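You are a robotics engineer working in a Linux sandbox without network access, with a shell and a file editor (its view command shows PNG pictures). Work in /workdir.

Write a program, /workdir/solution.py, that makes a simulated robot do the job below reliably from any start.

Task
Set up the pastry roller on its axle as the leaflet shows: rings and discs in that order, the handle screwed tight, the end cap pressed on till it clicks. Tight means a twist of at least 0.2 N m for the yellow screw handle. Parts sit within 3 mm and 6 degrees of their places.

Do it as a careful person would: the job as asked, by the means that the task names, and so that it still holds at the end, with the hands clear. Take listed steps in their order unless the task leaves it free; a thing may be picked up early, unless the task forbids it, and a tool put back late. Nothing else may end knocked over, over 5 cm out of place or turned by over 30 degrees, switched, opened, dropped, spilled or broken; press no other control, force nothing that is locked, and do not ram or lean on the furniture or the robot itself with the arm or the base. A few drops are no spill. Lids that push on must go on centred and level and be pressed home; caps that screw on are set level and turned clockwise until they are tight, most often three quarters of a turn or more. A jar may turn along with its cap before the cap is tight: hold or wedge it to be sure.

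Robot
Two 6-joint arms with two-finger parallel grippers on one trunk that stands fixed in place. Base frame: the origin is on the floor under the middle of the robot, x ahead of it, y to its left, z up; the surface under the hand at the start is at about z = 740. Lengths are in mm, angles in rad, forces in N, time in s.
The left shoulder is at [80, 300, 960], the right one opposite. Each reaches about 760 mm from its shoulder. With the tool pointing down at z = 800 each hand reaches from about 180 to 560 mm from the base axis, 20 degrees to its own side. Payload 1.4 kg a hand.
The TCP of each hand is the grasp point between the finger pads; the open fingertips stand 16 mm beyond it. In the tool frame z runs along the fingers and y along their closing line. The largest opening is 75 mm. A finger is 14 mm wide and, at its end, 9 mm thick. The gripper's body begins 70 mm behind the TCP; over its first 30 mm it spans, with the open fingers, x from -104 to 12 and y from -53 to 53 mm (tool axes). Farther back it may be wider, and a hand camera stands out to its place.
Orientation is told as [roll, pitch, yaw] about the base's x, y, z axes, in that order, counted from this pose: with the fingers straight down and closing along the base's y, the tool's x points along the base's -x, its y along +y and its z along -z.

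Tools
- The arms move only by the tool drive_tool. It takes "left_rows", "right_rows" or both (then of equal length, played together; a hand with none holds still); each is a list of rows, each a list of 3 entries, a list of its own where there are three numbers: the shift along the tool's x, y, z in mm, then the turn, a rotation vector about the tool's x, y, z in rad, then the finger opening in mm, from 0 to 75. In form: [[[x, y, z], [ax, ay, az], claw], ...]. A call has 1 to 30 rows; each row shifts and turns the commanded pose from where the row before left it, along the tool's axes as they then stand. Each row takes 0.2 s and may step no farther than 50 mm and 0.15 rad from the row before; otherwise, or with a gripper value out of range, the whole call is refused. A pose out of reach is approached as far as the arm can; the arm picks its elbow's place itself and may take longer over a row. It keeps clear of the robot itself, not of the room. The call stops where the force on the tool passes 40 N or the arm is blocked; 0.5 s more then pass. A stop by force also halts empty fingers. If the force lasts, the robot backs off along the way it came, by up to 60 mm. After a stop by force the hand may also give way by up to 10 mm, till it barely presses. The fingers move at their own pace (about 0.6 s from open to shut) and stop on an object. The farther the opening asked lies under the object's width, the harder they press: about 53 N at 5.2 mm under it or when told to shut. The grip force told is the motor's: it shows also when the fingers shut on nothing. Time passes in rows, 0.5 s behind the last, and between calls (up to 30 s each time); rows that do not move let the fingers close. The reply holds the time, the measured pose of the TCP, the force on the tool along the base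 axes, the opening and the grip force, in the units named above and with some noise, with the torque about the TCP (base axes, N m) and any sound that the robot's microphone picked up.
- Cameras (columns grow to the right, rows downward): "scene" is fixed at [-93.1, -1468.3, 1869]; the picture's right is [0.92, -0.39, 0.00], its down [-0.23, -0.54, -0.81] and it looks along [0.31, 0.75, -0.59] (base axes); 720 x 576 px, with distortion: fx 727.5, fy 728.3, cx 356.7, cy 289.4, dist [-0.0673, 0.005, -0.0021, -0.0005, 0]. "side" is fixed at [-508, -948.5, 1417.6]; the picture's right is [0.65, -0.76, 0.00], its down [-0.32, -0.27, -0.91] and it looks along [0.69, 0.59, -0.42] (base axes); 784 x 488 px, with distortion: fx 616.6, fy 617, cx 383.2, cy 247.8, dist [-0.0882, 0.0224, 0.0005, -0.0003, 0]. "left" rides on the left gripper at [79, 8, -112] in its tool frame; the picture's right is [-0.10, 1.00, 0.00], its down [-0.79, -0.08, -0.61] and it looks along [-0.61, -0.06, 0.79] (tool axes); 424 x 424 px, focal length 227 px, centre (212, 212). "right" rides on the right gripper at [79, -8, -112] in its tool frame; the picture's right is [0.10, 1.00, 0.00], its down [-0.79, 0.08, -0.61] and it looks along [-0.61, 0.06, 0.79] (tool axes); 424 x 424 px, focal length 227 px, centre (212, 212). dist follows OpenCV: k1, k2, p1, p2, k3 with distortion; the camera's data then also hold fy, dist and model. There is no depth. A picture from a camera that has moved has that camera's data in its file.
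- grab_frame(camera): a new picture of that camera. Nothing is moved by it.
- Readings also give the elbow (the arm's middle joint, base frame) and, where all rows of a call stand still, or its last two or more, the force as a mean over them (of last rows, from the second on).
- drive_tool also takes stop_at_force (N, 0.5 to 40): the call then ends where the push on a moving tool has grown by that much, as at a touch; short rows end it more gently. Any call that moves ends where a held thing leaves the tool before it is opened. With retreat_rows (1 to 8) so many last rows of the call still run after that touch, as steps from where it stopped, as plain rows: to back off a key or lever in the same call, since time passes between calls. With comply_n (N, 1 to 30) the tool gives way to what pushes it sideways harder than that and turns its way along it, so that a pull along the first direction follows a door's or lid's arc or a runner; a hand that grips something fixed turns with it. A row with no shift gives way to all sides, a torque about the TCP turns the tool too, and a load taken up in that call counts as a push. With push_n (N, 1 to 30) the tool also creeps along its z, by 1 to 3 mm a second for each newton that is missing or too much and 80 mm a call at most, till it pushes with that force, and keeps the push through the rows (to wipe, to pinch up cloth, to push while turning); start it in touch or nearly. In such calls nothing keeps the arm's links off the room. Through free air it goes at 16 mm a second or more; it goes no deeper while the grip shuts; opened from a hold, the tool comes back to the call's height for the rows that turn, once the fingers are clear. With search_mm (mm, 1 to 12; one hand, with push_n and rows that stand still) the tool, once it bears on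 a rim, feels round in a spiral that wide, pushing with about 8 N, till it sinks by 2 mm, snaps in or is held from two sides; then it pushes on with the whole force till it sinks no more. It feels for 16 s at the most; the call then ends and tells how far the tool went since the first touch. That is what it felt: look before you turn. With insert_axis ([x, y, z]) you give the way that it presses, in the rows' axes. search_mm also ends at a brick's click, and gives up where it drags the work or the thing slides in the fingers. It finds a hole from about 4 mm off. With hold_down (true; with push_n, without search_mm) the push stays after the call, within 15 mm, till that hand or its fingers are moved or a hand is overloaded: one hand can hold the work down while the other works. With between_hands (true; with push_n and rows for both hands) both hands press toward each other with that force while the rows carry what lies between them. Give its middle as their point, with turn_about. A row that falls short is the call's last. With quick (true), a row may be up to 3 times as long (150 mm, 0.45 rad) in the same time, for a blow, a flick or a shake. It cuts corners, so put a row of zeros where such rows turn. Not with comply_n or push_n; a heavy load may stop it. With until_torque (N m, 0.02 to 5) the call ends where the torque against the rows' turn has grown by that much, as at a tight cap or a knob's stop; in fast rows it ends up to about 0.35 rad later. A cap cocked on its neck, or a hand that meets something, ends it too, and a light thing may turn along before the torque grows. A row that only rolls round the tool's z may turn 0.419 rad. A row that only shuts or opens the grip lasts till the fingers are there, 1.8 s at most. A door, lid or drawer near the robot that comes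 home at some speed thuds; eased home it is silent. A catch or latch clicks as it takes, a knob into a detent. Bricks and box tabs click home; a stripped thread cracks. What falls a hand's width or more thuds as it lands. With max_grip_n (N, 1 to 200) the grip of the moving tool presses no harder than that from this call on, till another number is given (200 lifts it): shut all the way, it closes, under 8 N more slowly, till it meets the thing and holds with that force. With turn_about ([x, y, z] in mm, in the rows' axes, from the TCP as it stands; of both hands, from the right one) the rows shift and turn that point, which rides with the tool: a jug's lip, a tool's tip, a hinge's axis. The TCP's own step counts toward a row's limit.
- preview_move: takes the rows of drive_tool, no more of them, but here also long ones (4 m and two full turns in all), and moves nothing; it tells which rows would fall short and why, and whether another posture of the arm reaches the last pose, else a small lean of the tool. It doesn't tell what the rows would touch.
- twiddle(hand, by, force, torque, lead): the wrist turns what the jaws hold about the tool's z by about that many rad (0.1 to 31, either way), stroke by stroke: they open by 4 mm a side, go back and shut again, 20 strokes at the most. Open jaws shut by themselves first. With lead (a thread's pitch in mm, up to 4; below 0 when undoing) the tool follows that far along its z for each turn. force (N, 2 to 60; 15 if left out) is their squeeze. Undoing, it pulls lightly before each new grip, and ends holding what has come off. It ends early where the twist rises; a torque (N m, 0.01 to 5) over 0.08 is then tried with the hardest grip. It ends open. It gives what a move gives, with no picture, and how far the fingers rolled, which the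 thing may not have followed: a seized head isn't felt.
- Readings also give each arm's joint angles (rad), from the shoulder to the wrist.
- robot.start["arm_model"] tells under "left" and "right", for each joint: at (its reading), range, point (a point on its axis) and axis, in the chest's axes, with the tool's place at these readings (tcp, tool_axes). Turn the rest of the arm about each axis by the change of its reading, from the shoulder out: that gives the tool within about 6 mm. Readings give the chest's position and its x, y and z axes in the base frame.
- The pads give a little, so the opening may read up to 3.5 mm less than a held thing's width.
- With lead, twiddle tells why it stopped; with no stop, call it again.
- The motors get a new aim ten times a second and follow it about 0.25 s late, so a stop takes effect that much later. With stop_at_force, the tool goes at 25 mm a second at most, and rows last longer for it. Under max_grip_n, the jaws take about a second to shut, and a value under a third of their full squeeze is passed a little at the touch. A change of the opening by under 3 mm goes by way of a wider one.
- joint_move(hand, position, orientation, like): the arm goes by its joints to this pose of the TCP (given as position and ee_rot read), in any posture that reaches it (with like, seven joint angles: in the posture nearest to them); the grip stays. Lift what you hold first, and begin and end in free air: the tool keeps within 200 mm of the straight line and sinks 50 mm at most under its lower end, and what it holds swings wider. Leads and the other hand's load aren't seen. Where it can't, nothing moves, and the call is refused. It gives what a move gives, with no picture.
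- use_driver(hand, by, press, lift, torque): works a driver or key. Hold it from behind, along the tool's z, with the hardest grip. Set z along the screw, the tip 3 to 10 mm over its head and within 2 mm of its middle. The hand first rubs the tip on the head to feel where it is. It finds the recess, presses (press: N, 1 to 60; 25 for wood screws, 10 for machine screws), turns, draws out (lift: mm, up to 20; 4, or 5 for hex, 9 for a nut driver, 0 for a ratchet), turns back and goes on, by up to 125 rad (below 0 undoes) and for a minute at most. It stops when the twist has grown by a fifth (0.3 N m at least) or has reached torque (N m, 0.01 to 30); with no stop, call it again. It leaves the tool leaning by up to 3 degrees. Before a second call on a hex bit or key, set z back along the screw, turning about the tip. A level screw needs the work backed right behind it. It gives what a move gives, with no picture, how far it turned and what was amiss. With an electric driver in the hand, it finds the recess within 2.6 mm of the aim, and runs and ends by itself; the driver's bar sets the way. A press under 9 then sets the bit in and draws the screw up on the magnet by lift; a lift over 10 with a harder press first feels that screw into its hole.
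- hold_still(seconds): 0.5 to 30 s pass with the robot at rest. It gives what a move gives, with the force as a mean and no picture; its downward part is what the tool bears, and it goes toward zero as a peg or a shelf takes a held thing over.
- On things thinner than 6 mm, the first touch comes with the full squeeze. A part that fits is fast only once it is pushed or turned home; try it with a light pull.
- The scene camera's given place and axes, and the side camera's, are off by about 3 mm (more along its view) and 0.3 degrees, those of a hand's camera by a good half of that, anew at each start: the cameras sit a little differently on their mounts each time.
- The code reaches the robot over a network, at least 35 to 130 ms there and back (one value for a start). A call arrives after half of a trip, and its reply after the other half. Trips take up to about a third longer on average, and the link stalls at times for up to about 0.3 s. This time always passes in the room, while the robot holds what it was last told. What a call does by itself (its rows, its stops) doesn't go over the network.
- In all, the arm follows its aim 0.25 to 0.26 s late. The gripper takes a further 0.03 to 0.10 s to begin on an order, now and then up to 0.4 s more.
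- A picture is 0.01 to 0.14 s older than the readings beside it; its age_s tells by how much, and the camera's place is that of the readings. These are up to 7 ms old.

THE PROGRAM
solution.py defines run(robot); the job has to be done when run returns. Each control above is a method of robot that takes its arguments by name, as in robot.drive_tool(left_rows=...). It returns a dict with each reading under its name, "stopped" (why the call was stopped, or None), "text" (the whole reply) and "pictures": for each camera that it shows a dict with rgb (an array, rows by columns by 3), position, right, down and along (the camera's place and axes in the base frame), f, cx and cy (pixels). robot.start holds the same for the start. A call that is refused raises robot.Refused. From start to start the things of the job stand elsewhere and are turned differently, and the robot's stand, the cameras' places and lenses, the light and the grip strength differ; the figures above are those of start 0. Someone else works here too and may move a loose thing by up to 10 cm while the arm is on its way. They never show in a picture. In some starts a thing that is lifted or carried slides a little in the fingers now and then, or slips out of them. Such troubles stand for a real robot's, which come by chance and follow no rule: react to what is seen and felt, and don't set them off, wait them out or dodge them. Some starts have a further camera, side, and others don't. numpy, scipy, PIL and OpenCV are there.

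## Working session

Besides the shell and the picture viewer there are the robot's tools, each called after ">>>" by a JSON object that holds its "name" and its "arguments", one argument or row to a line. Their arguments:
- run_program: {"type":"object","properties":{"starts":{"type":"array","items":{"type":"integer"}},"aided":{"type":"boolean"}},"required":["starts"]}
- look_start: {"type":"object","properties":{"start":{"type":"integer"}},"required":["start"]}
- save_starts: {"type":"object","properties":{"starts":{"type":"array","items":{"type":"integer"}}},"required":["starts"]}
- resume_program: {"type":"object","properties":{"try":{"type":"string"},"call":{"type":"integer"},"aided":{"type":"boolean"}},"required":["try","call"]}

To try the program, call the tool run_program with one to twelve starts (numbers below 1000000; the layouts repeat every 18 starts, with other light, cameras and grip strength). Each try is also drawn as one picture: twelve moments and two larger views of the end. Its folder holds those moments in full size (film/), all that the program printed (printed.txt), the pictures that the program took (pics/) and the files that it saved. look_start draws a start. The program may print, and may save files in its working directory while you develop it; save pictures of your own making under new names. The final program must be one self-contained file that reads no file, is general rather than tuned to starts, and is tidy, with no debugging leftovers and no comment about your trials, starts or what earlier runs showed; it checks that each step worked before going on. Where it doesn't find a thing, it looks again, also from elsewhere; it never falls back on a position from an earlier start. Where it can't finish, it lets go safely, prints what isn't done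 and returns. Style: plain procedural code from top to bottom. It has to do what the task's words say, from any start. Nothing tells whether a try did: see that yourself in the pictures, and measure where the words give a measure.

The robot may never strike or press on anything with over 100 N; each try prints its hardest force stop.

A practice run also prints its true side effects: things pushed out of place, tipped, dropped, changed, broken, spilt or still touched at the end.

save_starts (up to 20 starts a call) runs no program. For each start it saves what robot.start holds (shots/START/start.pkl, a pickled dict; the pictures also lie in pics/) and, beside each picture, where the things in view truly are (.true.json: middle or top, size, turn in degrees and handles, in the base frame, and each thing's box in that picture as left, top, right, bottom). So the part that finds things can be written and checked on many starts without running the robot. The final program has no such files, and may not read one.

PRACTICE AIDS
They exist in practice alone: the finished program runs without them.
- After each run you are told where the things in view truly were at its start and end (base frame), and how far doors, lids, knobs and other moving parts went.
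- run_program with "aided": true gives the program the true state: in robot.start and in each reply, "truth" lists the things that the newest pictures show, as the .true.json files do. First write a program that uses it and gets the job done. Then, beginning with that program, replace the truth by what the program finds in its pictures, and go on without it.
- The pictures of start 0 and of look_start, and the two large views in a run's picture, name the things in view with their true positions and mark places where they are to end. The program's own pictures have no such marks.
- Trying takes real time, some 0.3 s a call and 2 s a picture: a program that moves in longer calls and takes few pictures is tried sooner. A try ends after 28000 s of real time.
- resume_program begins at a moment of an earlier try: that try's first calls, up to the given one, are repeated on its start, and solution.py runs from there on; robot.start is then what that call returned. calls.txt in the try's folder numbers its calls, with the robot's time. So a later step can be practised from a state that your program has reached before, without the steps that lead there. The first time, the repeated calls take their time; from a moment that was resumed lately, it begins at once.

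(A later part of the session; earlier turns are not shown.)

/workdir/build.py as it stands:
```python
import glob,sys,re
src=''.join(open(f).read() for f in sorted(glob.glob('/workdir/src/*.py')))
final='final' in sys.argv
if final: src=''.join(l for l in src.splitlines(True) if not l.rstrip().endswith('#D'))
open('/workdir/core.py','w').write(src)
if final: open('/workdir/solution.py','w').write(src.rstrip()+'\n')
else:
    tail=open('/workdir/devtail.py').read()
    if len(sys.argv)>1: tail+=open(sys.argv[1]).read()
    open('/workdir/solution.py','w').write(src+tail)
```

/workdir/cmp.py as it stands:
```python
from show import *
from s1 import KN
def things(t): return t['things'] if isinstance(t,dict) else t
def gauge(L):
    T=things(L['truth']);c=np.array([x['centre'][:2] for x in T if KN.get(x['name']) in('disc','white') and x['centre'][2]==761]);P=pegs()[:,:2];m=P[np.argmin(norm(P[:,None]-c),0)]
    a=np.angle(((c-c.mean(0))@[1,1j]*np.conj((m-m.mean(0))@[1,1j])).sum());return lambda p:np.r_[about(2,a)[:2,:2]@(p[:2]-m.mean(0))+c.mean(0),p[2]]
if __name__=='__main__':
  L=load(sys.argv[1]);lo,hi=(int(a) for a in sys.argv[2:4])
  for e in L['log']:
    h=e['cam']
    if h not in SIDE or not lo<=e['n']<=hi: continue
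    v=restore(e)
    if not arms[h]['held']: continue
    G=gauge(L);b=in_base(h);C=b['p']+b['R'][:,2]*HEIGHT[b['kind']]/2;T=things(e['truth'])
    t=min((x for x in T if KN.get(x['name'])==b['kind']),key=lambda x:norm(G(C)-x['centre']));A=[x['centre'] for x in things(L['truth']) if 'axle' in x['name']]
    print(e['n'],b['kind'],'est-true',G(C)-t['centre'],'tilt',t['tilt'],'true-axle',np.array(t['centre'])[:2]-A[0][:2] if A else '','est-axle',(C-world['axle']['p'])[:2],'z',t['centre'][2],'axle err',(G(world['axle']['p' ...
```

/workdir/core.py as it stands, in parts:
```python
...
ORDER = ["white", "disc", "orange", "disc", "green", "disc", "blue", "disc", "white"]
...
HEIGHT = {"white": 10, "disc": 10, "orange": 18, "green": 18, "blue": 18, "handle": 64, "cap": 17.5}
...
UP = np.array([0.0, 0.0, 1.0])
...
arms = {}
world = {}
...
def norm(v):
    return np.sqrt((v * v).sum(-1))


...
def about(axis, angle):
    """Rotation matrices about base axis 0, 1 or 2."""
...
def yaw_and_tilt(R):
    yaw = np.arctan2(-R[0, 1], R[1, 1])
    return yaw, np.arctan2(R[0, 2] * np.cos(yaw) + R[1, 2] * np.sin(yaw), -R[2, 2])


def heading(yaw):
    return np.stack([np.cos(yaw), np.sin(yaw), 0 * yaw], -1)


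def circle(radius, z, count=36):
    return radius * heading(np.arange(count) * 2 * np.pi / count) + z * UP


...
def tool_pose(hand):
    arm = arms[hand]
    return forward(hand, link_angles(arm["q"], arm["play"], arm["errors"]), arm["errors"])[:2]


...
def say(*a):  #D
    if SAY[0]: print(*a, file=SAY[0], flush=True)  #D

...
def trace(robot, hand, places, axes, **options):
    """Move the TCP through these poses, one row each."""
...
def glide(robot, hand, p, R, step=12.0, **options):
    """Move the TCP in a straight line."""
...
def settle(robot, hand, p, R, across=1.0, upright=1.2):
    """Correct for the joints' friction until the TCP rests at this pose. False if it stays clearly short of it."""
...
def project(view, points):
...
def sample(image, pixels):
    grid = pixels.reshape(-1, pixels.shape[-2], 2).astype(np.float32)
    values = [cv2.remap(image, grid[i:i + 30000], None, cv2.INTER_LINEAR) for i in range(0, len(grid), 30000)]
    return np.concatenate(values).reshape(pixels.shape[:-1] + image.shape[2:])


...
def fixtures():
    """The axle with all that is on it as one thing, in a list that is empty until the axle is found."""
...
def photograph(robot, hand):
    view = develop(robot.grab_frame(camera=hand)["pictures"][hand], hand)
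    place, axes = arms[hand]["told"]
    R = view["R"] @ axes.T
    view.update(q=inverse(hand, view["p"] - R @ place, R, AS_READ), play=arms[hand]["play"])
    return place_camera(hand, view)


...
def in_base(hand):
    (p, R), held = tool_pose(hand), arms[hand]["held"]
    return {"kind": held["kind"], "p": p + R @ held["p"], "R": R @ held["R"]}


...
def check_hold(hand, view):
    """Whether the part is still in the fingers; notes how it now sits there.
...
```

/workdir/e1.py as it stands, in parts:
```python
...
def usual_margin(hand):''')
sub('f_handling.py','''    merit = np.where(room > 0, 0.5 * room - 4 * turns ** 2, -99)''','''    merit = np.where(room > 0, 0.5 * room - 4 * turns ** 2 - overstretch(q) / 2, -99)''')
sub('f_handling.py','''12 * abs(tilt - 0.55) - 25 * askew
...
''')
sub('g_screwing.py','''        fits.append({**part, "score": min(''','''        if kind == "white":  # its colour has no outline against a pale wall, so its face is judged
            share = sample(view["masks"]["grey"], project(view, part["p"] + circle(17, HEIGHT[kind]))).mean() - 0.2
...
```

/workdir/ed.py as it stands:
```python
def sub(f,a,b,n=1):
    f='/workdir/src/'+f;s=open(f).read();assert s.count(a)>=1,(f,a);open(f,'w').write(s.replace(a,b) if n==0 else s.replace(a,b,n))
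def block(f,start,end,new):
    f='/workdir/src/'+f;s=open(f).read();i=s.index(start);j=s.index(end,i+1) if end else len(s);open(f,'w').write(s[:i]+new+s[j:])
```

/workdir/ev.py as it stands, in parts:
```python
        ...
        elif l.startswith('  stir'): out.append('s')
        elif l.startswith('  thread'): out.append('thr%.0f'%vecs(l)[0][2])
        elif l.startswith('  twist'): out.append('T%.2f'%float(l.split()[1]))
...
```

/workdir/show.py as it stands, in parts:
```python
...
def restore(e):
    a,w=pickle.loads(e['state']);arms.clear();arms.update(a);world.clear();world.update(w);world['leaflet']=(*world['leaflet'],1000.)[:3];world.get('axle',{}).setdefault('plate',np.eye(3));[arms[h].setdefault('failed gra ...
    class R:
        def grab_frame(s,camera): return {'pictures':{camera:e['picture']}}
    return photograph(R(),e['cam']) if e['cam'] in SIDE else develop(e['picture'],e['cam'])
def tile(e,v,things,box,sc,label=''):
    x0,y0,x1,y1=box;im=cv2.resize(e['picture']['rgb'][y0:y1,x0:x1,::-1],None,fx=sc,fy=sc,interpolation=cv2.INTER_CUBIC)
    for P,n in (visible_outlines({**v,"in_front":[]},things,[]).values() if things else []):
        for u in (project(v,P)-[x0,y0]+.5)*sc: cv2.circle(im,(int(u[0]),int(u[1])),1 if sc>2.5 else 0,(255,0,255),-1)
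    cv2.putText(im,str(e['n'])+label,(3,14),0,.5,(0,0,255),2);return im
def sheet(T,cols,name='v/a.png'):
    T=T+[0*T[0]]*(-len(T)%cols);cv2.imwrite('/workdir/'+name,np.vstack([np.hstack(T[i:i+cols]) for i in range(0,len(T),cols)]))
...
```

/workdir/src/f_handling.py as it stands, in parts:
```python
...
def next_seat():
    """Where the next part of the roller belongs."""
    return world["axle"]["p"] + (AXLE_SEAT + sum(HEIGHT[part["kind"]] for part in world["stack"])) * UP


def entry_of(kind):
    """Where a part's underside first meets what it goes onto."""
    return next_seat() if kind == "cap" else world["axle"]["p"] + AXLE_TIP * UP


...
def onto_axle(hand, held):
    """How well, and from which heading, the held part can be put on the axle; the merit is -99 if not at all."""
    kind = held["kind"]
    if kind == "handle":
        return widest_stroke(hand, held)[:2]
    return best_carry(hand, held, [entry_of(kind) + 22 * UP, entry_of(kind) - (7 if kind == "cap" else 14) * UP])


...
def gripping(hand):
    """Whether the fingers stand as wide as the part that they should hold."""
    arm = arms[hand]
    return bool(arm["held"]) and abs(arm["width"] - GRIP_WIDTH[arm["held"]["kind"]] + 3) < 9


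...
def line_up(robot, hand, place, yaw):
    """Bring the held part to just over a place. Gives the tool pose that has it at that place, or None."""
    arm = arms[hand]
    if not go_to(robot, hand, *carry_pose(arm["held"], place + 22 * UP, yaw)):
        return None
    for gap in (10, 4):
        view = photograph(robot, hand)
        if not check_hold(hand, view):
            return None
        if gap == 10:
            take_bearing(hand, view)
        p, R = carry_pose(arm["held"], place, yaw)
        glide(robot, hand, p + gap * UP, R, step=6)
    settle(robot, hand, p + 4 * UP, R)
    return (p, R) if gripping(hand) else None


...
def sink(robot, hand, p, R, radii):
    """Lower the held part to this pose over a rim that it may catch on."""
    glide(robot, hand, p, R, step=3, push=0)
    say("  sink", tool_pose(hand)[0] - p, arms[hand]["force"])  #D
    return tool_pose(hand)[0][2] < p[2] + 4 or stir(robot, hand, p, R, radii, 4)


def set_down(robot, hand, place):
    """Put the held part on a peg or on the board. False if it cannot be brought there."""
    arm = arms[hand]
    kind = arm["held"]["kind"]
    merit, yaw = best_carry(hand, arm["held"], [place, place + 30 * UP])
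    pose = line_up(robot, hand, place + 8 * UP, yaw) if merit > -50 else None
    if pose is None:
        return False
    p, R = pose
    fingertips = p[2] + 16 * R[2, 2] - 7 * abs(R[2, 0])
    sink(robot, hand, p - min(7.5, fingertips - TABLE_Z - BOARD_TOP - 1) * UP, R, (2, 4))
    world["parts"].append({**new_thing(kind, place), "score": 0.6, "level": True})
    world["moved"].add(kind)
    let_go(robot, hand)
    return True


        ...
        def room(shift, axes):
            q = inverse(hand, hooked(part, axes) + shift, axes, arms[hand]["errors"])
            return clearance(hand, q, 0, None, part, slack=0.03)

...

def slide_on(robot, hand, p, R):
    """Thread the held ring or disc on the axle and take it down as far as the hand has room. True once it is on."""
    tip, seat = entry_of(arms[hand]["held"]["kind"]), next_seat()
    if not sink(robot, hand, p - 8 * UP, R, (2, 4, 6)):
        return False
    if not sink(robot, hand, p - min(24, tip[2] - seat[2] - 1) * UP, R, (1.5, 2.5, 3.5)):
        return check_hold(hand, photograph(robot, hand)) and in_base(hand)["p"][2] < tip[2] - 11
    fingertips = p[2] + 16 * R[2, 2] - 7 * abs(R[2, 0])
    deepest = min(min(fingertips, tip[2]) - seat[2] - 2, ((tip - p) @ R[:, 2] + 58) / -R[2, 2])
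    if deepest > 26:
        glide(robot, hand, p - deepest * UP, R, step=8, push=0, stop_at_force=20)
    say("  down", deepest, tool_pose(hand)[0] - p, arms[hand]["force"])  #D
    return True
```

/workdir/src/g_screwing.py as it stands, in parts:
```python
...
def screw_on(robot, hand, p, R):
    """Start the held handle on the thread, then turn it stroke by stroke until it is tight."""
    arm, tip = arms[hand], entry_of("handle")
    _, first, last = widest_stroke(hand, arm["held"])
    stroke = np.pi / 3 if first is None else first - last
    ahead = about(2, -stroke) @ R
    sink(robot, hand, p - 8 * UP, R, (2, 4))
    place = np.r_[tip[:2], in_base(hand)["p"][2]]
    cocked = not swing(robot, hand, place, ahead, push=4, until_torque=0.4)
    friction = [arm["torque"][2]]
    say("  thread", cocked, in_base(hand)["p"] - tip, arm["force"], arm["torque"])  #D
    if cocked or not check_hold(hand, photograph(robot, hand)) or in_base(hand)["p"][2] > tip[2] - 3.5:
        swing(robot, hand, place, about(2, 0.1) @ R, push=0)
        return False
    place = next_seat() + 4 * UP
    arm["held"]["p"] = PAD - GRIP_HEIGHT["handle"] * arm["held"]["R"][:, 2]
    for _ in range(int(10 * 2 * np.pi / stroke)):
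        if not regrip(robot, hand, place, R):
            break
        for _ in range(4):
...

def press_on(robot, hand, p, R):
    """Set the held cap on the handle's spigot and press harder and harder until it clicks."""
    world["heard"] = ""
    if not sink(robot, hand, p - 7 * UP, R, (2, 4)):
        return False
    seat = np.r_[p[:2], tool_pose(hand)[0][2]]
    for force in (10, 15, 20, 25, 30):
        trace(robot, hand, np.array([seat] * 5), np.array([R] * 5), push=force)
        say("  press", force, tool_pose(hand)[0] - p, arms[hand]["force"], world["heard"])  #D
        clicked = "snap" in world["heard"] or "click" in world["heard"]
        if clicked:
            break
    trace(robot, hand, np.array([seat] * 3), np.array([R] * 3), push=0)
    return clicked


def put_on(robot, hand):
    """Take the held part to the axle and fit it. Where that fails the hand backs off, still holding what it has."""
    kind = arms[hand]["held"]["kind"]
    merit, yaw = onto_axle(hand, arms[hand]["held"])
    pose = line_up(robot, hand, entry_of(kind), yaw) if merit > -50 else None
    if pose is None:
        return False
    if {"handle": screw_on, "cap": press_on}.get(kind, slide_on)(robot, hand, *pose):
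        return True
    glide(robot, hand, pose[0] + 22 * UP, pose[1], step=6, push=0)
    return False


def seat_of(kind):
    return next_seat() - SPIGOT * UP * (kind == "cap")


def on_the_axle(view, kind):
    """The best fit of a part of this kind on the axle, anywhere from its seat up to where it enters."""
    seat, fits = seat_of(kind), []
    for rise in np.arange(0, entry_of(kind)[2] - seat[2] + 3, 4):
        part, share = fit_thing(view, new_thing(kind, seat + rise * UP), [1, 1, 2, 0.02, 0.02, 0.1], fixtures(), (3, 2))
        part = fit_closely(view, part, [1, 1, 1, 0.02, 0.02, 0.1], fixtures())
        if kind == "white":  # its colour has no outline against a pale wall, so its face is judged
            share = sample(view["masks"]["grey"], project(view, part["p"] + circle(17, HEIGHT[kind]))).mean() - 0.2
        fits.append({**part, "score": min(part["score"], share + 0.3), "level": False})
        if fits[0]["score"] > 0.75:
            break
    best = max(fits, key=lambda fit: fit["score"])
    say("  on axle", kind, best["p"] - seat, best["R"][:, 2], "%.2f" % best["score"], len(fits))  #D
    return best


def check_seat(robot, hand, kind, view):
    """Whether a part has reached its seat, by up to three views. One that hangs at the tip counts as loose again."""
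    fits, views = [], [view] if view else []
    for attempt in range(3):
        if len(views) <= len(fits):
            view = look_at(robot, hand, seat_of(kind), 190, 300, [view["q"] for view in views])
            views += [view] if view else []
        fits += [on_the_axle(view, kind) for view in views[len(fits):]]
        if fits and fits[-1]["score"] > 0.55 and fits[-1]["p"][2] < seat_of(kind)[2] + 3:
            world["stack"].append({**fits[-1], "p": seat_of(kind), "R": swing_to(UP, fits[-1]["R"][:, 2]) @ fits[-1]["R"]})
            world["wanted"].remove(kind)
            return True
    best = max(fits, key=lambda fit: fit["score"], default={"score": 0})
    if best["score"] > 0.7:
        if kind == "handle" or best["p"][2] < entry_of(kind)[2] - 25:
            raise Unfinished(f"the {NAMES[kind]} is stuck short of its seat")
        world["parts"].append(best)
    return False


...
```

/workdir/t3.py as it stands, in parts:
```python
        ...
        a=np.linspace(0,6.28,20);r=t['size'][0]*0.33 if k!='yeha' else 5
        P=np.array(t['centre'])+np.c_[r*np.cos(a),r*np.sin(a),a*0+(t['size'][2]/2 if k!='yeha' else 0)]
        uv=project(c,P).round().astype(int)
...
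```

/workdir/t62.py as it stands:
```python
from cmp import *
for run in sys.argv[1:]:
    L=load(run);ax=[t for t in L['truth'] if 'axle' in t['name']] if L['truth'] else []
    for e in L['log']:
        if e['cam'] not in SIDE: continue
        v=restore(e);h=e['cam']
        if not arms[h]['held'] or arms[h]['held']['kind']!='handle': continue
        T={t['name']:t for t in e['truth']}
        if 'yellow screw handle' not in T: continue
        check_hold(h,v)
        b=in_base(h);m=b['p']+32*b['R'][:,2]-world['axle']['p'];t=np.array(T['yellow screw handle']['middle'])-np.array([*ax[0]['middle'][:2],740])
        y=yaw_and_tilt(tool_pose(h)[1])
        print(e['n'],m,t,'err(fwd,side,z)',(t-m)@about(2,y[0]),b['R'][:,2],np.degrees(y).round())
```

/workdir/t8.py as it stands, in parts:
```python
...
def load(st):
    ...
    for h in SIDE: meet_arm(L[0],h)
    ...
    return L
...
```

```bash
cd /workdir; python3 - <<'EOF'
import re
s=open('t62.py').read().replace("'middle'","'centre'").replace("np.degrees(y).round())","np.degrees(y).round(),'true tilt',T['yellow screw handle']['tilt'],'axle',T.get('roller axle',{}).get('centre'),T.get('roller axle',{}).get('tilt'))")
open('t62.py','w').write(s)
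EOF
python3 t62.py 027_start95 027_start104
```

```text
39 [87.4 11.8 62.8] [87.  9. 62.] err(fwd,side,z) [-2.7 -0.9 -0.8] [0. 0. 1.] [63. 45.] true tilt 1 axle [509.0, -102.0, 844.0] 0
41 [  0.3  -2.4 257.9] [  1.  -4. 258.] err(fwd,side,z) [-1.5 -0.9  0.1] [-0. -0.  1.] [83. 47.] true tilt 2 axle [509.0, -102.0, 844.0] 0
43 [ -0.2   0.2 242.5] [  1.  -2. 242.] err(fwd,side,z) [-2.  -1.4 -0.5] [ 0. -0.  1.] [83. 47.] true tilt 2 axle [509.0, -102.0, 844.0] 0
53 [  1.4  -3.6 225.8] [  0.  -2. 227.] err(fwd,side,z) [-2.1  0.4  1.2] [-0. -0.  1.] [-37.  48.] true tilt 1 axle [509.0, -103.0, 844.0] 1
63 [  0.7  -1.2 250.5] [  2.  -2. 251.] err(fwd,side,z) [-0.7 -1.4  0.5] [ 0. -0.  1.] [83. 47.] true tilt 1 axle [509.0, -101.0, 844.0] 0
65 [  0.4   0.5 242.5] [  2.  -1. 242.] err(fwd,side,z) [-1.2 -1.8 -0.5] [-0.  0.  1.] [83. 46.] true tilt 2 axle [509.0, -101.0, 844.0] 0
78 [  3.2  -2.4 232.1] [  2.  -1. 233.] err(fwd,side,z) [-1.8  0.3  0.9] [-0. -0.  1.] [-37.  46.] true tilt 2 axle [508.0, -100.0, 845.0] 2
88 [  4.8   0.5 252.3] [  5.   0. 253.] err(fwd,side,z) [-0.4 -0.3  0.7] [ 0. -0.  1.] [83. 47.] true tilt 2 axle [509.0, -102.0, 844.0] 0
90 [  4.9   0.5 241. ] [  6.  -1. 240.] err(fwd,side,z) [-1.4 -1.3 -1. ] [-0. -0.  1.] [83. 47.] true tilt 2 axle [509.0, -102.0, 844.0] 0
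100 [  1.9  -0.9 226.6] [  2.  -1. 227.] err(fwd,side,z) [ 0.2 -0.   0.4] [0. 0. 1.] [-36.  45.] true tilt 1 axle [510.0, -102.0, 844.0] 1
110 [  0.3   6.  253.5] [  1.   3. 255.] err(fwd,side,z) [-3.  -0.8  1.5] [-0.  0.  1.] [88. 44.] true tilt 3 axle [509.0, -102.0, 844.0] 0
112 [ -1.    4.1 239.4] [ -1.   1. 240.] err(fwd,side,z) [-3.1 -0.1  0.6] [0. 0. 1.] [88. 45.] true tilt 1 axle [509.0, -102.0, 844.0] 0
126 [  2.8  -0.9 225. ] [  0.   1. 227.] err(fwd,side,z) [-3.4  0.1  2. ] [-0.  0.  1.] [-32.  46.] true tilt 0 axle [509.0, -101.0, 844.0] 0
136 [ -3.    1.  253.2] [ -3.  -3. 253.] err(fwd,side,z) [-4.  -0.4 -0.2] [0. 0. 1.] [83. 46.] true tilt 1 axle [509.0, -102.0, 844.0] 0
138 [ -4.7  -0.5 240.7] [ -5.  -4. 241.] err(fwd,side,z) [-3.5 -0.1  0.3] [ 0. -0.  1.] [83. 46.] true tilt 1 axle [509.0, -102.0, 844.0] 0
148 [ -1.8   1.1 230.8] [ -5.   4. 233.] err(fwd,side,z) [-4.3  0.5  2.2] [-0. -0.  1.] [-37.  46.] true tilt 1 axle [508.0, -102.0, 844.0] 1
158 [ -1.2  -2.7 255.1] [ -1.  -6. 257.] err(fwd,side,z) [-3.3 -0.6  1.9] [-0.  0.  1.] [84. 46.] true tilt 1 axle [509.0, -102.0, 844.0] 0
160 [  0.3  -4.1 238.6] [  1.  -8. 240.] err(fwd,side,z) [-3.8 -1.2  1.4] [0. 0. 1.] [83. 46.] true tilt 1 axle [509.0, -102.0, 844.0] 0
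170 [  1.   -2.5 231. ] [ -2.   1. 233.] err(fwd,side,z) [-4.6  1.   2. ] [ 0. -0.  1.] [-37.  46.] true tilt 2 axle [509.0, -102.0, 844.0] 0
42 [82.3 78.8 63.8] [79. 81. 62.] err(fwd,side,z) [-3.7  1.5 -1.8] [0. 0. 1.] [-10.  44.] true tilt 1 axle [474.0, -66.0, 844.0] 0
45 [ -0.6   3.  253.5] [  0.  -2. 254.] err(fwd,side,z) [-5.  -0.7  0.5] [-0.  0.  1.] [88. 46.] true tilt 1 axle [474.0, -66.0, 844.0] 0
47 [  0.4  -0.9 242.6] [  0.  -5. 242.] err(fwd,side,z) [-4.1  0.3 -0.6] [0. 0. 1.] [89. 46.] true tilt 2 axle [474.0, -66.0, 844.0] 0
57 [  0.2  -1.8 226.5] [ -2.   0. 227.] err(fwd,side,z) [-2.8  0.4  0.5] [0. 0. 1.] [-32.  47.] true tilt 0 axle [473.0, -66.0, 844.0] 0
67 [ -1.4   0.  256.1] [ -2.  -5. 256.] err(fwd,side,z) [-5.   0.5 -0.1] [0. 0. 1.] [88. 47.] true tilt 2 axle [474.0, -66.0, 844.0] 0
69 [  0.2   0.1 242.3] [  0.  -5. 242.] err(fwd,side,z) [-5.1  0.  -0.3] [-0. -0.  1.] [89. 48.] true tilt 2 axle [474.0, -66.0, 844.0] 0
79 [  0.2  -1.7 227.1] [ -2.  -1. 227.] err(fwd,side,z) [-2.2 -0.6 -0.1] [0. 0. 1.] [-31.  47.] true tilt 0 axle [473.0, -66.0, 844.0] 0
89 [  3.3  -0.5 258.3] [  3.  -5. 258.] err(fwd,side,z) [-4.5  0.2 -0.3] [0. 0. 1.] [88. 48.] true tilt 1 axle [474.0, -66.0, 844.0] 0
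91 [  4.8   1.1 245.5] [  5.  -4. 245.] err(fwd,side,z) [-5.1 -0.4 -0.5] [-0. -0.  1.] [89. 48.] true tilt 1 axle [474.0, -66.0, 844.0] 0
103 [  2.8  -2.9 233.5] [  0.  -1. 233.] err(fwd,side,z) [-3.3  0.1 -0.5] [ 0. -0.  1.] [-31.  47.] true tilt 1 axle [474.0, -64.0, 845.0] 1
113 [ -0.5   2.  255.3] [  0.  -3. 255.] err(fwd,side,z) [-5.  -0.7 -0.3] [ 0. -0.  1.] [88. 48.] true tilt 1 axle [474.0, -66.0, 844.0] 0
115 [  0.1   5.  245.5] [  0.   0. 245.] err(fwd,side,z) [-5.  -0.  -0.5] [-0.  0.  1.] [89. 47.] true tilt 0 axle [474.0, -66.0, 844.0] 0
125 [  0.4   0.2 226.7] [  0.   1. 227.] err(fwd,side,z) [-0.8  0.5  0.3] [-0.  0.  1.] [-32.  48.] true tilt 0 axle [474.0, -66.0, 844.0] 0
135 [ -3.9   1.  254.6] [ -4.  -3. 254.] err(fwd,side,z) [-4.  -0.1 -0.6] [0. 0. 1.] [88. 47.] true tilt 1 axle [474.0, -66.0, 844.0] 0
137 [ -3.4   1.5 243.2] [ -5.  -3. 242.] err(fwd,side,z) [-4.5  1.5 -1.2] [-0.  0.  1.] [88. 47.] true tilt 1 axle [474.0, -66.0, 844.0] 0
148 [  0.2  -1.8 226.4] [ -1.   0. 227.] err(fwd,side,z) [-2.   0.9  0.6] [0. 0. 1.] [-32.  48.] true tilt 0 axle [473.0, -66.0, 844.0] 0
158 [ -1.3  -3.6 256.3] [ -2.  -9. 256.] err(fwd,side,z) [-5.4  0.6 -0.3] [-0.  0.  1.] [89. 47.] true tilt 0 axle [474.0, -66.0, 844.0] 0
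160 [  1.2  -3.7 244.9] [  0.  -9. 244.] err(fwd,side,z) [-5.3  1.1 -0.9] [-0. -0.  1.] [88. 48.] true tilt 1 axle [474.0, -66.0, 844.0] 0
172 [  2.2  -1.8 231.9] [  0.   0. 233.] err(fwd,side,z) [-2.8  0.4  1.1] [-0. -0.  1.] [-31.  48.] true tilt 1 axle [475.0, -65.0, 845.0] 2
```

```bash
cd /workdir; python3 - <<'EOF'
from cmp import *
T=[]
for a in ['027_start104:42','027_start104:47','027_start104:160','027_start95:43','027_start95:112','027_start95:160']:
    run,n=a.split(':');L=load(run);e=[e for e in L['log'] if e['n']==int(n)][0];v=restore(e);h=e['cam'];check_hold(h,v)
    th=[world['board']]+fixtures()+[in_base(h)]
    T.append(tile(e,v,th,[122,0,302,230],3,' '+run))
sheet(T,3)
EOF
```

```text
(no output)
```

View /workdir/v/a.png

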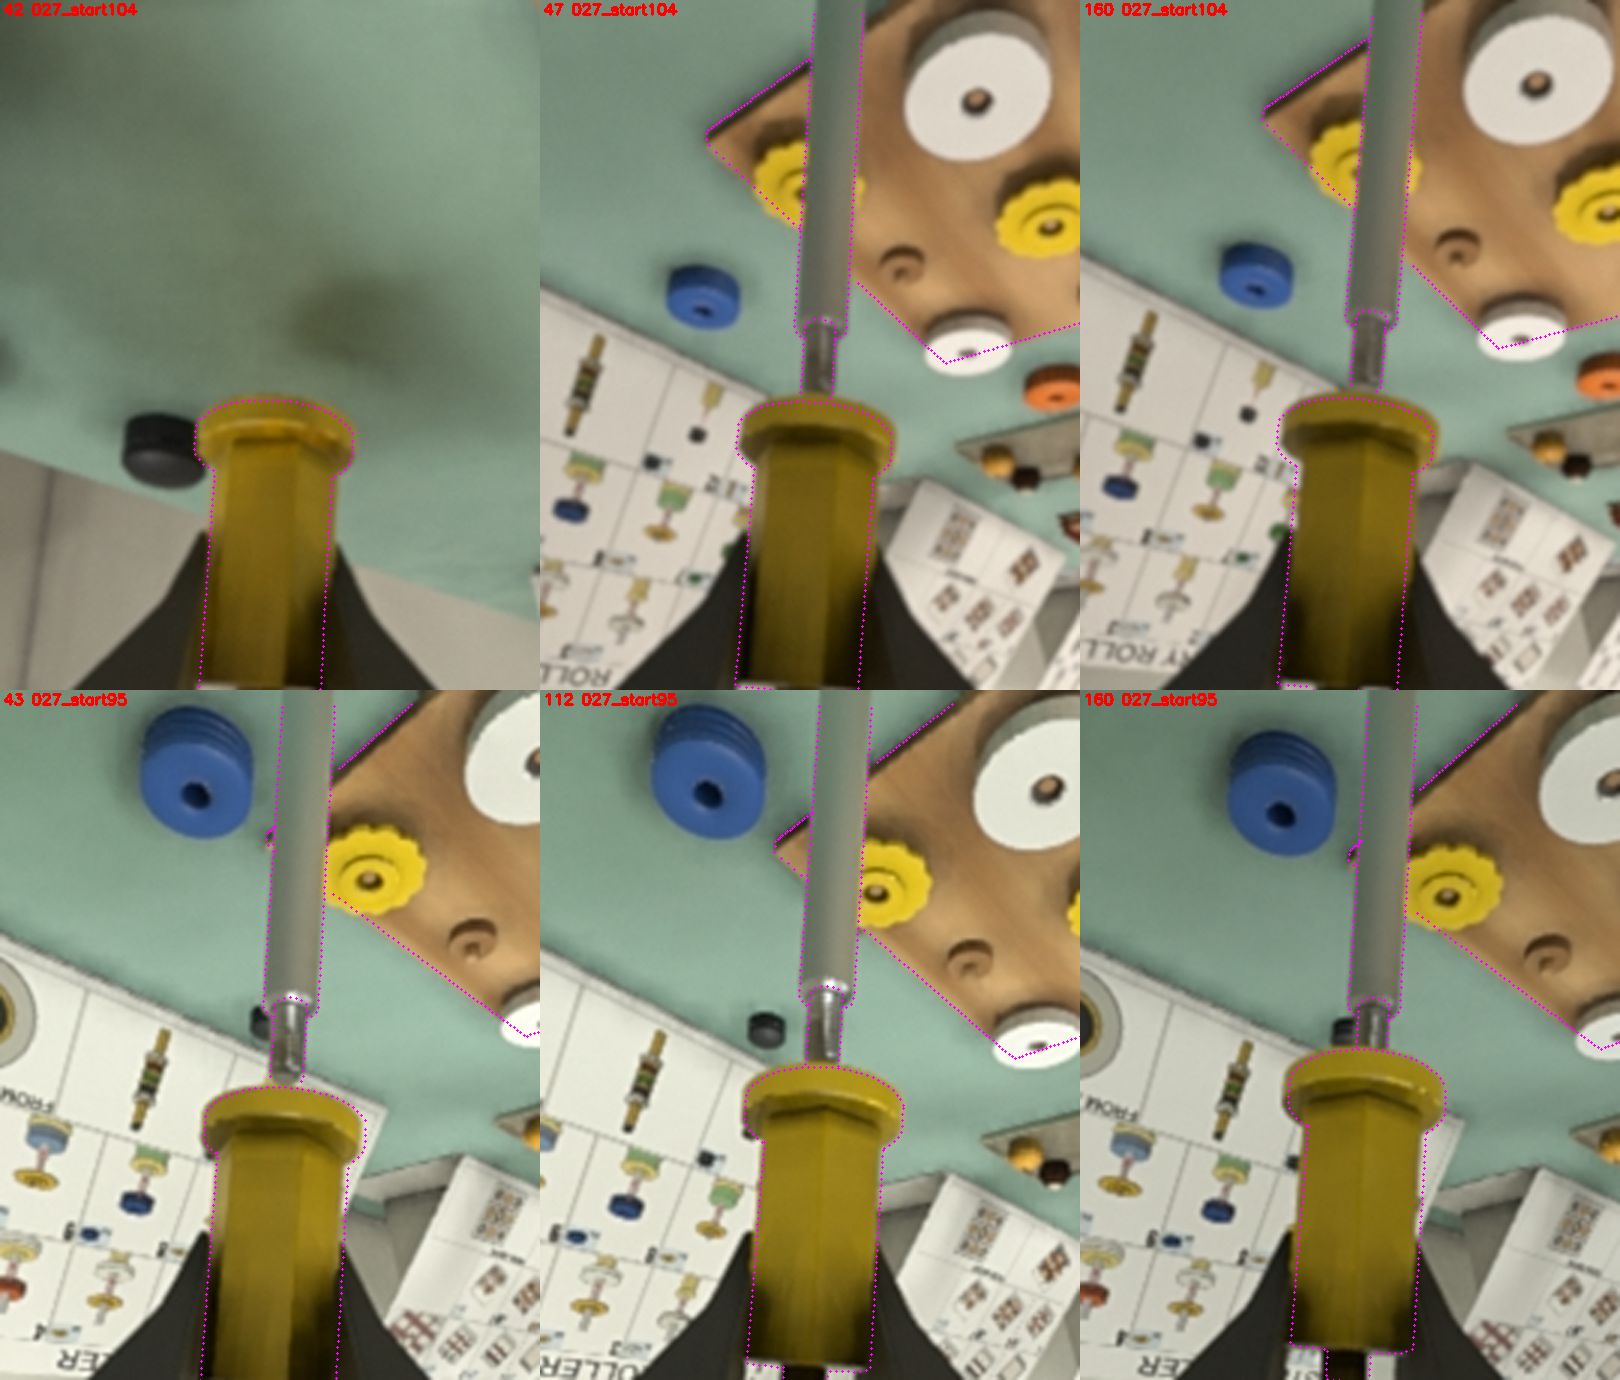

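```bash
cd /workdir; python3 - <<'EOF'
import glob,re,collections,numpy as np
def vecs(l): return [np.array(x.split(),float) for x in re.findall(r'\[([-\d\.e\+ ]+)\]',l)]
C=collections.Counter()
for f in sorted(glob.glob('runs/02[125]*/say.txt')):
    kind='';seq=[]
    L=open(f).read().split('\n')
    for i,l in enumerate(L):
        if l.startswith('PLAN'): kind=l.split()[1];k=0
        if l.startswith('  sink'):
            k+=1;z=[vecs(l)[0][2]];j=i+1
            while L[j].startswith('  stir') or 'NOTE' in L[j]:
                if 'stir' in L[j]: z.append(vecs(L[j])[0][2])
                j+=1
            C[kind,k,len(z)>1]+=1
            if len(z)>1 and kind!='handle': print(f[5:17],kind,k,np.round(z,1))
print(sorted(C.items()))
EOF
```

```text
021_start57/ disc 2 [  7.2 -13. ]
021_start65/ disc 2 [ 4.1 -6.5]
021_start67/ disc 2 [ 4.2 -6.3]
021_start67/ disc 1 [ 4.9 -8.3]
022_start73/ orange 1 [6.7 7.4 1.6]
022_start74/ green 1 [ 5.5 -7.3]
022_start75/ white 2 [  4.  -11.6]
022_start75/ orange 1 [ 10.3  10.2 -16.7]
022_start75/ blue 2 [ 5.4 -8.4]
022_start77/ cap 1 [7.8 1.7]
022_start79/ green 1 [ 5.3 -0.4]
022_start79/ disc 2 [ 5.8 -5.7]
022_start84/ disc 2 [7.2 0.8]
022_start84/ orange 2 [  4.5 -11.2]
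022_start84/ disc 1 [  4.  -14.1]
022_start87/ disc 2 [ 6.8 -6.6]
022_start87/ cap 1 [4.4 0.8]
022_start89/ green 2 [ 4.5 -6.3]
022_start89/ blue 1 [  4.6 -10.9]
025_start102 orange 1 [  4.1 -14.4]
025_start105 cap 1 [7.4 6.9 7.2]
025_start107 white 2 [ 4.1 -8. ]
025_start107 cap 1 [8.  8.3 7.6]
025_start95/ disc 2 [ 4.6 -9.4]
025_start95/ white 2 [5.5 0.5]
025_start97/ green 2 [ 5.4 -7.6]
025_start98/ cap 1 [6.8 2. ]
025_start99/ orange 1 [9.1 9.8 9.7 9.6]
[(('blue', 1, False), 32), (('blue', 1, True), 1), (('blue', 2, False), 32), (('blue', 2, True), 1), (('cap', 1, False), 27), (('cap', 1, True), 5), (('cap', 2, False), 2), (('disc', 1, False), 135), (('disc', 1, True), 2), (('disc', 2, False), 125), (('disc', 2, True), 7), (('green', 1, False), 35), (('green', 1, True), 2), (('green', 2, False), 31), (('green', 2, True), 2), (('handle', 1, False), 16), (('handle', 1, True), 18), (('orange', 1, False), 34), (('orange', 1, True), 4), (('orange', 2, False), 33), (('orange', 2, True), 1), (('white', 1, False), 69), (('white', 2, False), 63), (('white', 2, True), 3)]
```

```bash
cd /workdir; rm -rf src_025; cp -r src src_025; python3 - <<'EOF'
from ed import *
block('f_handling.py','def slide_on(',None,'''# Places to try for a hole, ahead of and beside its forecast. Pictures tell distance less well than direction.
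HOPS = [(0, 0), (3, 0), (-3, 0), (6, 0), (1.5, 2.5), (1.5, -2.5), (0, 0), (-1.5, 2.5), (-1.5, -2.5),
        (4.5, 2.5), (4.5, -2.5), (-6, 0), (9, 0)]


def is_caught(robot, hand):
    """Whether the held part is on a pin: it does not follow when the hand is drawn to both sides."""
    (p, R), ends = tool_pose(hand), []
    for side in (9, -9, 0):
        places = np.linspace(tool_pose(hand)[0], p + side * heading(yaw_and_tilt(R)[0] + np.pi / 2), 6)[1:]
        trace(robot, hand, places, np.array([R] * 5), push=0)
        ends.append(tool_pose(hand)[0])
    say("  span %.1f" % norm(ends[0] - ends[1]), arms[hand]["force"])  #D
    return norm(ends[0] - ends[1]) < 11


def find_hole(robot, hand, p, R):
    """Lower the held part on the tip below it, in new places until it goes over. Gives the TCP's place, or None."""
    held, rim = arms[hand]["held"], p[2]
    for hop in HOPS:
        shift = about(2, yaw_and_tilt(R)[0]) @ [*hop, 0]
        settle(robot, hand, np.r_[(p + shift)[:2], rim + 4], R)
        sink(robot, hand, p + shift - 8 * UP, R, (2, 4) if held["kind"] in ORDER else ())
        say("  hop", hop, tool_pose(hand)[0] - p)  #D
        if not gripping(hand):
            break
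        rim = max(rim, tool_pose(hand)[0][2])
        if tool_pose(hand)[0][2] < rim - 3.3 and (held["kind"] in ORDER or is_caught(robot, hand)):
            held["p"] = held["p"] - shift @ R
            return p + shift
        glide(robot, hand, np.r_[(p + shift)[:2], rim + 4], R, step=4, push=0)
    return None


def slide_on(robot, hand, p, R):
    """Take the held ring or disc down the axle as far as the hand has room. True once it is well on."""
    tip, seat = entry_of(arms[hand]["held"]["kind"]), next_seat()
    if not sink(robot, hand, p - min(24, tip[2] - seat[2] - 1) * UP, R, (1.5, 2.5, 3.5)):
        return check_hold(hand, photograph(robot, hand)) and in_base(hand)["p"][2] < tip[2] - 11
    fingertips = p[2] + 16 * R[2, 2] - 7 * abs(R[2, 0])
    deepest = min(min(fingertips, tip[2]) - seat[2] - 2, ((tip - p) @ R[:, 2] + 58) / -R[2, 2])
    if deepest > 26:
        glide(robot, hand, p - deepest * UP, R, step=8, push=0, stop_at_force=20)
    say("  down", deepest, tool_pose(hand)[0] - p, arms[hand]["force"])  #D
    return True

''')
sub('g_screwing.py','''    """Start the held handle on the thread, then turn it stroke by stroke until it is tight."""
    arm, tip = arms[hand], entry_of("handle")
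''','''    """Turn the held handle, which sits on the axle's tip, stroke by stroke until it is tight."""
    arm, tip = arms[hand], entry_of("handle")
''')
sub('g_screwing.py','''    sink(robot, hand, p - 8 * UP, R, (2, 4))
    place = np.r_''','''    place = np.r_''')
sub('g_screwing.py','''    if cocked or not check_hold(hand, photograph(robot, hand)) or in_base(hand)["p"][2] > tip[2] - 3.5:''','''    if cocked or not check_hold(hand, photograph(robot, hand)) or not is_caught(robot, hand):''')
block('g_screwing.py','def press_on(','def seat_of(','''def press_on(robot, hand, p, R):
    """Press the held cap, which sits on the handle's spigot, harder and harder until it clicks."""
    seat = np.r_[p[:2], tool_pose(hand)[0][2]]
    for force in (10, 15, 20, 25, 30):
        trace(robot, hand, np.array([seat] * 5), np.array([R] * 5), push=force)
        say("  press", force, tool_pose(hand)[0] - p, arms[hand]["force"], world["heard"])  #D
        if has_clicked():
            return True
    return False


def has_clicked():
    """Whether the cap was heard to snap home, and not to pop off again."""
    return max(world["heard"].rfind("snap"), world["heard"].rfind("click")) > world["heard"].rfind("pop")


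def put_on(robot, hand):
    """Take the held part to the axle and fit it. Where that fails the hand backs off, still holding what it has."""
    kind = arms[hand]["held"]["kind"]
    merit, yaw = onto_axle(hand, arms[hand]["held"])
    pose = line_up(robot, hand, entry_of(kind), yaw) if merit > -50 else None
    if pose is None:
        return False
    world["heard"] = ""
    p, R = find_hole(robot, hand, *pose), pose[1]
    if p is not None and {"handle": screw_on, "cap": press_on}.get(kind, slide_on)(robot, hand, p, R):
        return True
    glide(robot, hand, pose[0] + 22 * UP, R, step=6, push=0)
    return False


''')
sub('g_screwing.py','''        if fits and fits[-1]["score"] > 0.55 and fits[-1]["p"][2] < seat_of(kind)[2] + 3:''','''        low = fits and fits[-1]["score"] > 0.55 and fits[-1]["p"][2] < seat_of(kind)[2] + 3
        if low and (kind != "cap" or has_clicked()):''')
sub('f_handling.py','''        glide(robot, hand, p + gap * UP, R, step=6)
    settle(robot, hand, p + 4 * UP, R)
    return''','''        glide(robot, hand, p + gap * UP, R, step=6)
    return''')
sub('f_handling.py','''    p, R = pose
    fingertips = p[2] + 16 * R[2, 2] - 7 * abs(R[2, 0])
    sink(''','''    p, R = pose
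    settle(robot, hand, p + 4 * UP, R)
    fingertips = p[2] + 16 * R[2, 2] - 7 * abs(R[2, 0])
    sink(''')
EOF
grep -n "heard" runs/02[125]*/say.txt | sed 's/.*NOTE//' | grep heard | sort | uniq -c
```

```text
      1  ['heard: pop']
     29  ['heard: snap']
      1  ['heard: thud', 'stopped in row 13 (right hand): the held thing left the tool; the commanded pose is now the measured one']
      1  ['heard: thud, thud']
```

```bash
cd /workdir; python3 - <<'EOF'
from ed import *
sub('g_screwing.py','''    glide(robot, hand, pose[0] + 22 * UP, R, step=6, push=0)''','''    glide(robot, hand, np.r_[tool_pose(hand)[0][:2], pose[0][2] + 22], R, step=6, push=0)''')
sub('g_screwing.py','''        if kind == "white":  # its colour has no outline against a pale wall, so its face is judged
            share = sample(view["masks"]["grey"], project(view, part["p"] + circle(17, HEIGHT[kind]))).mean() - 0.2
''','''        if kind == "white":  # its colour has no outline against a pale wall, so its face is judged too
            face = project(view, part["p"] + circle(17, HEIGHT[kind]))
            share = max(share, sample(view["masks"]["grey"], face).mean() - 0.2)
''')
s=open('ev.py').read()
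s=s.replace("        elif l.startswith('  thread')","        elif l.startswith('  hop') and '(0, 0)' not in l: out.append('h')\n        elif l.startswith('  span'): out.append('sp%s'%l.split()[1])\n        elif l.startswith('  thread')")
open('ev.py','w').write(s)
EOF
python3 build.py
```

```text
(no output)
```

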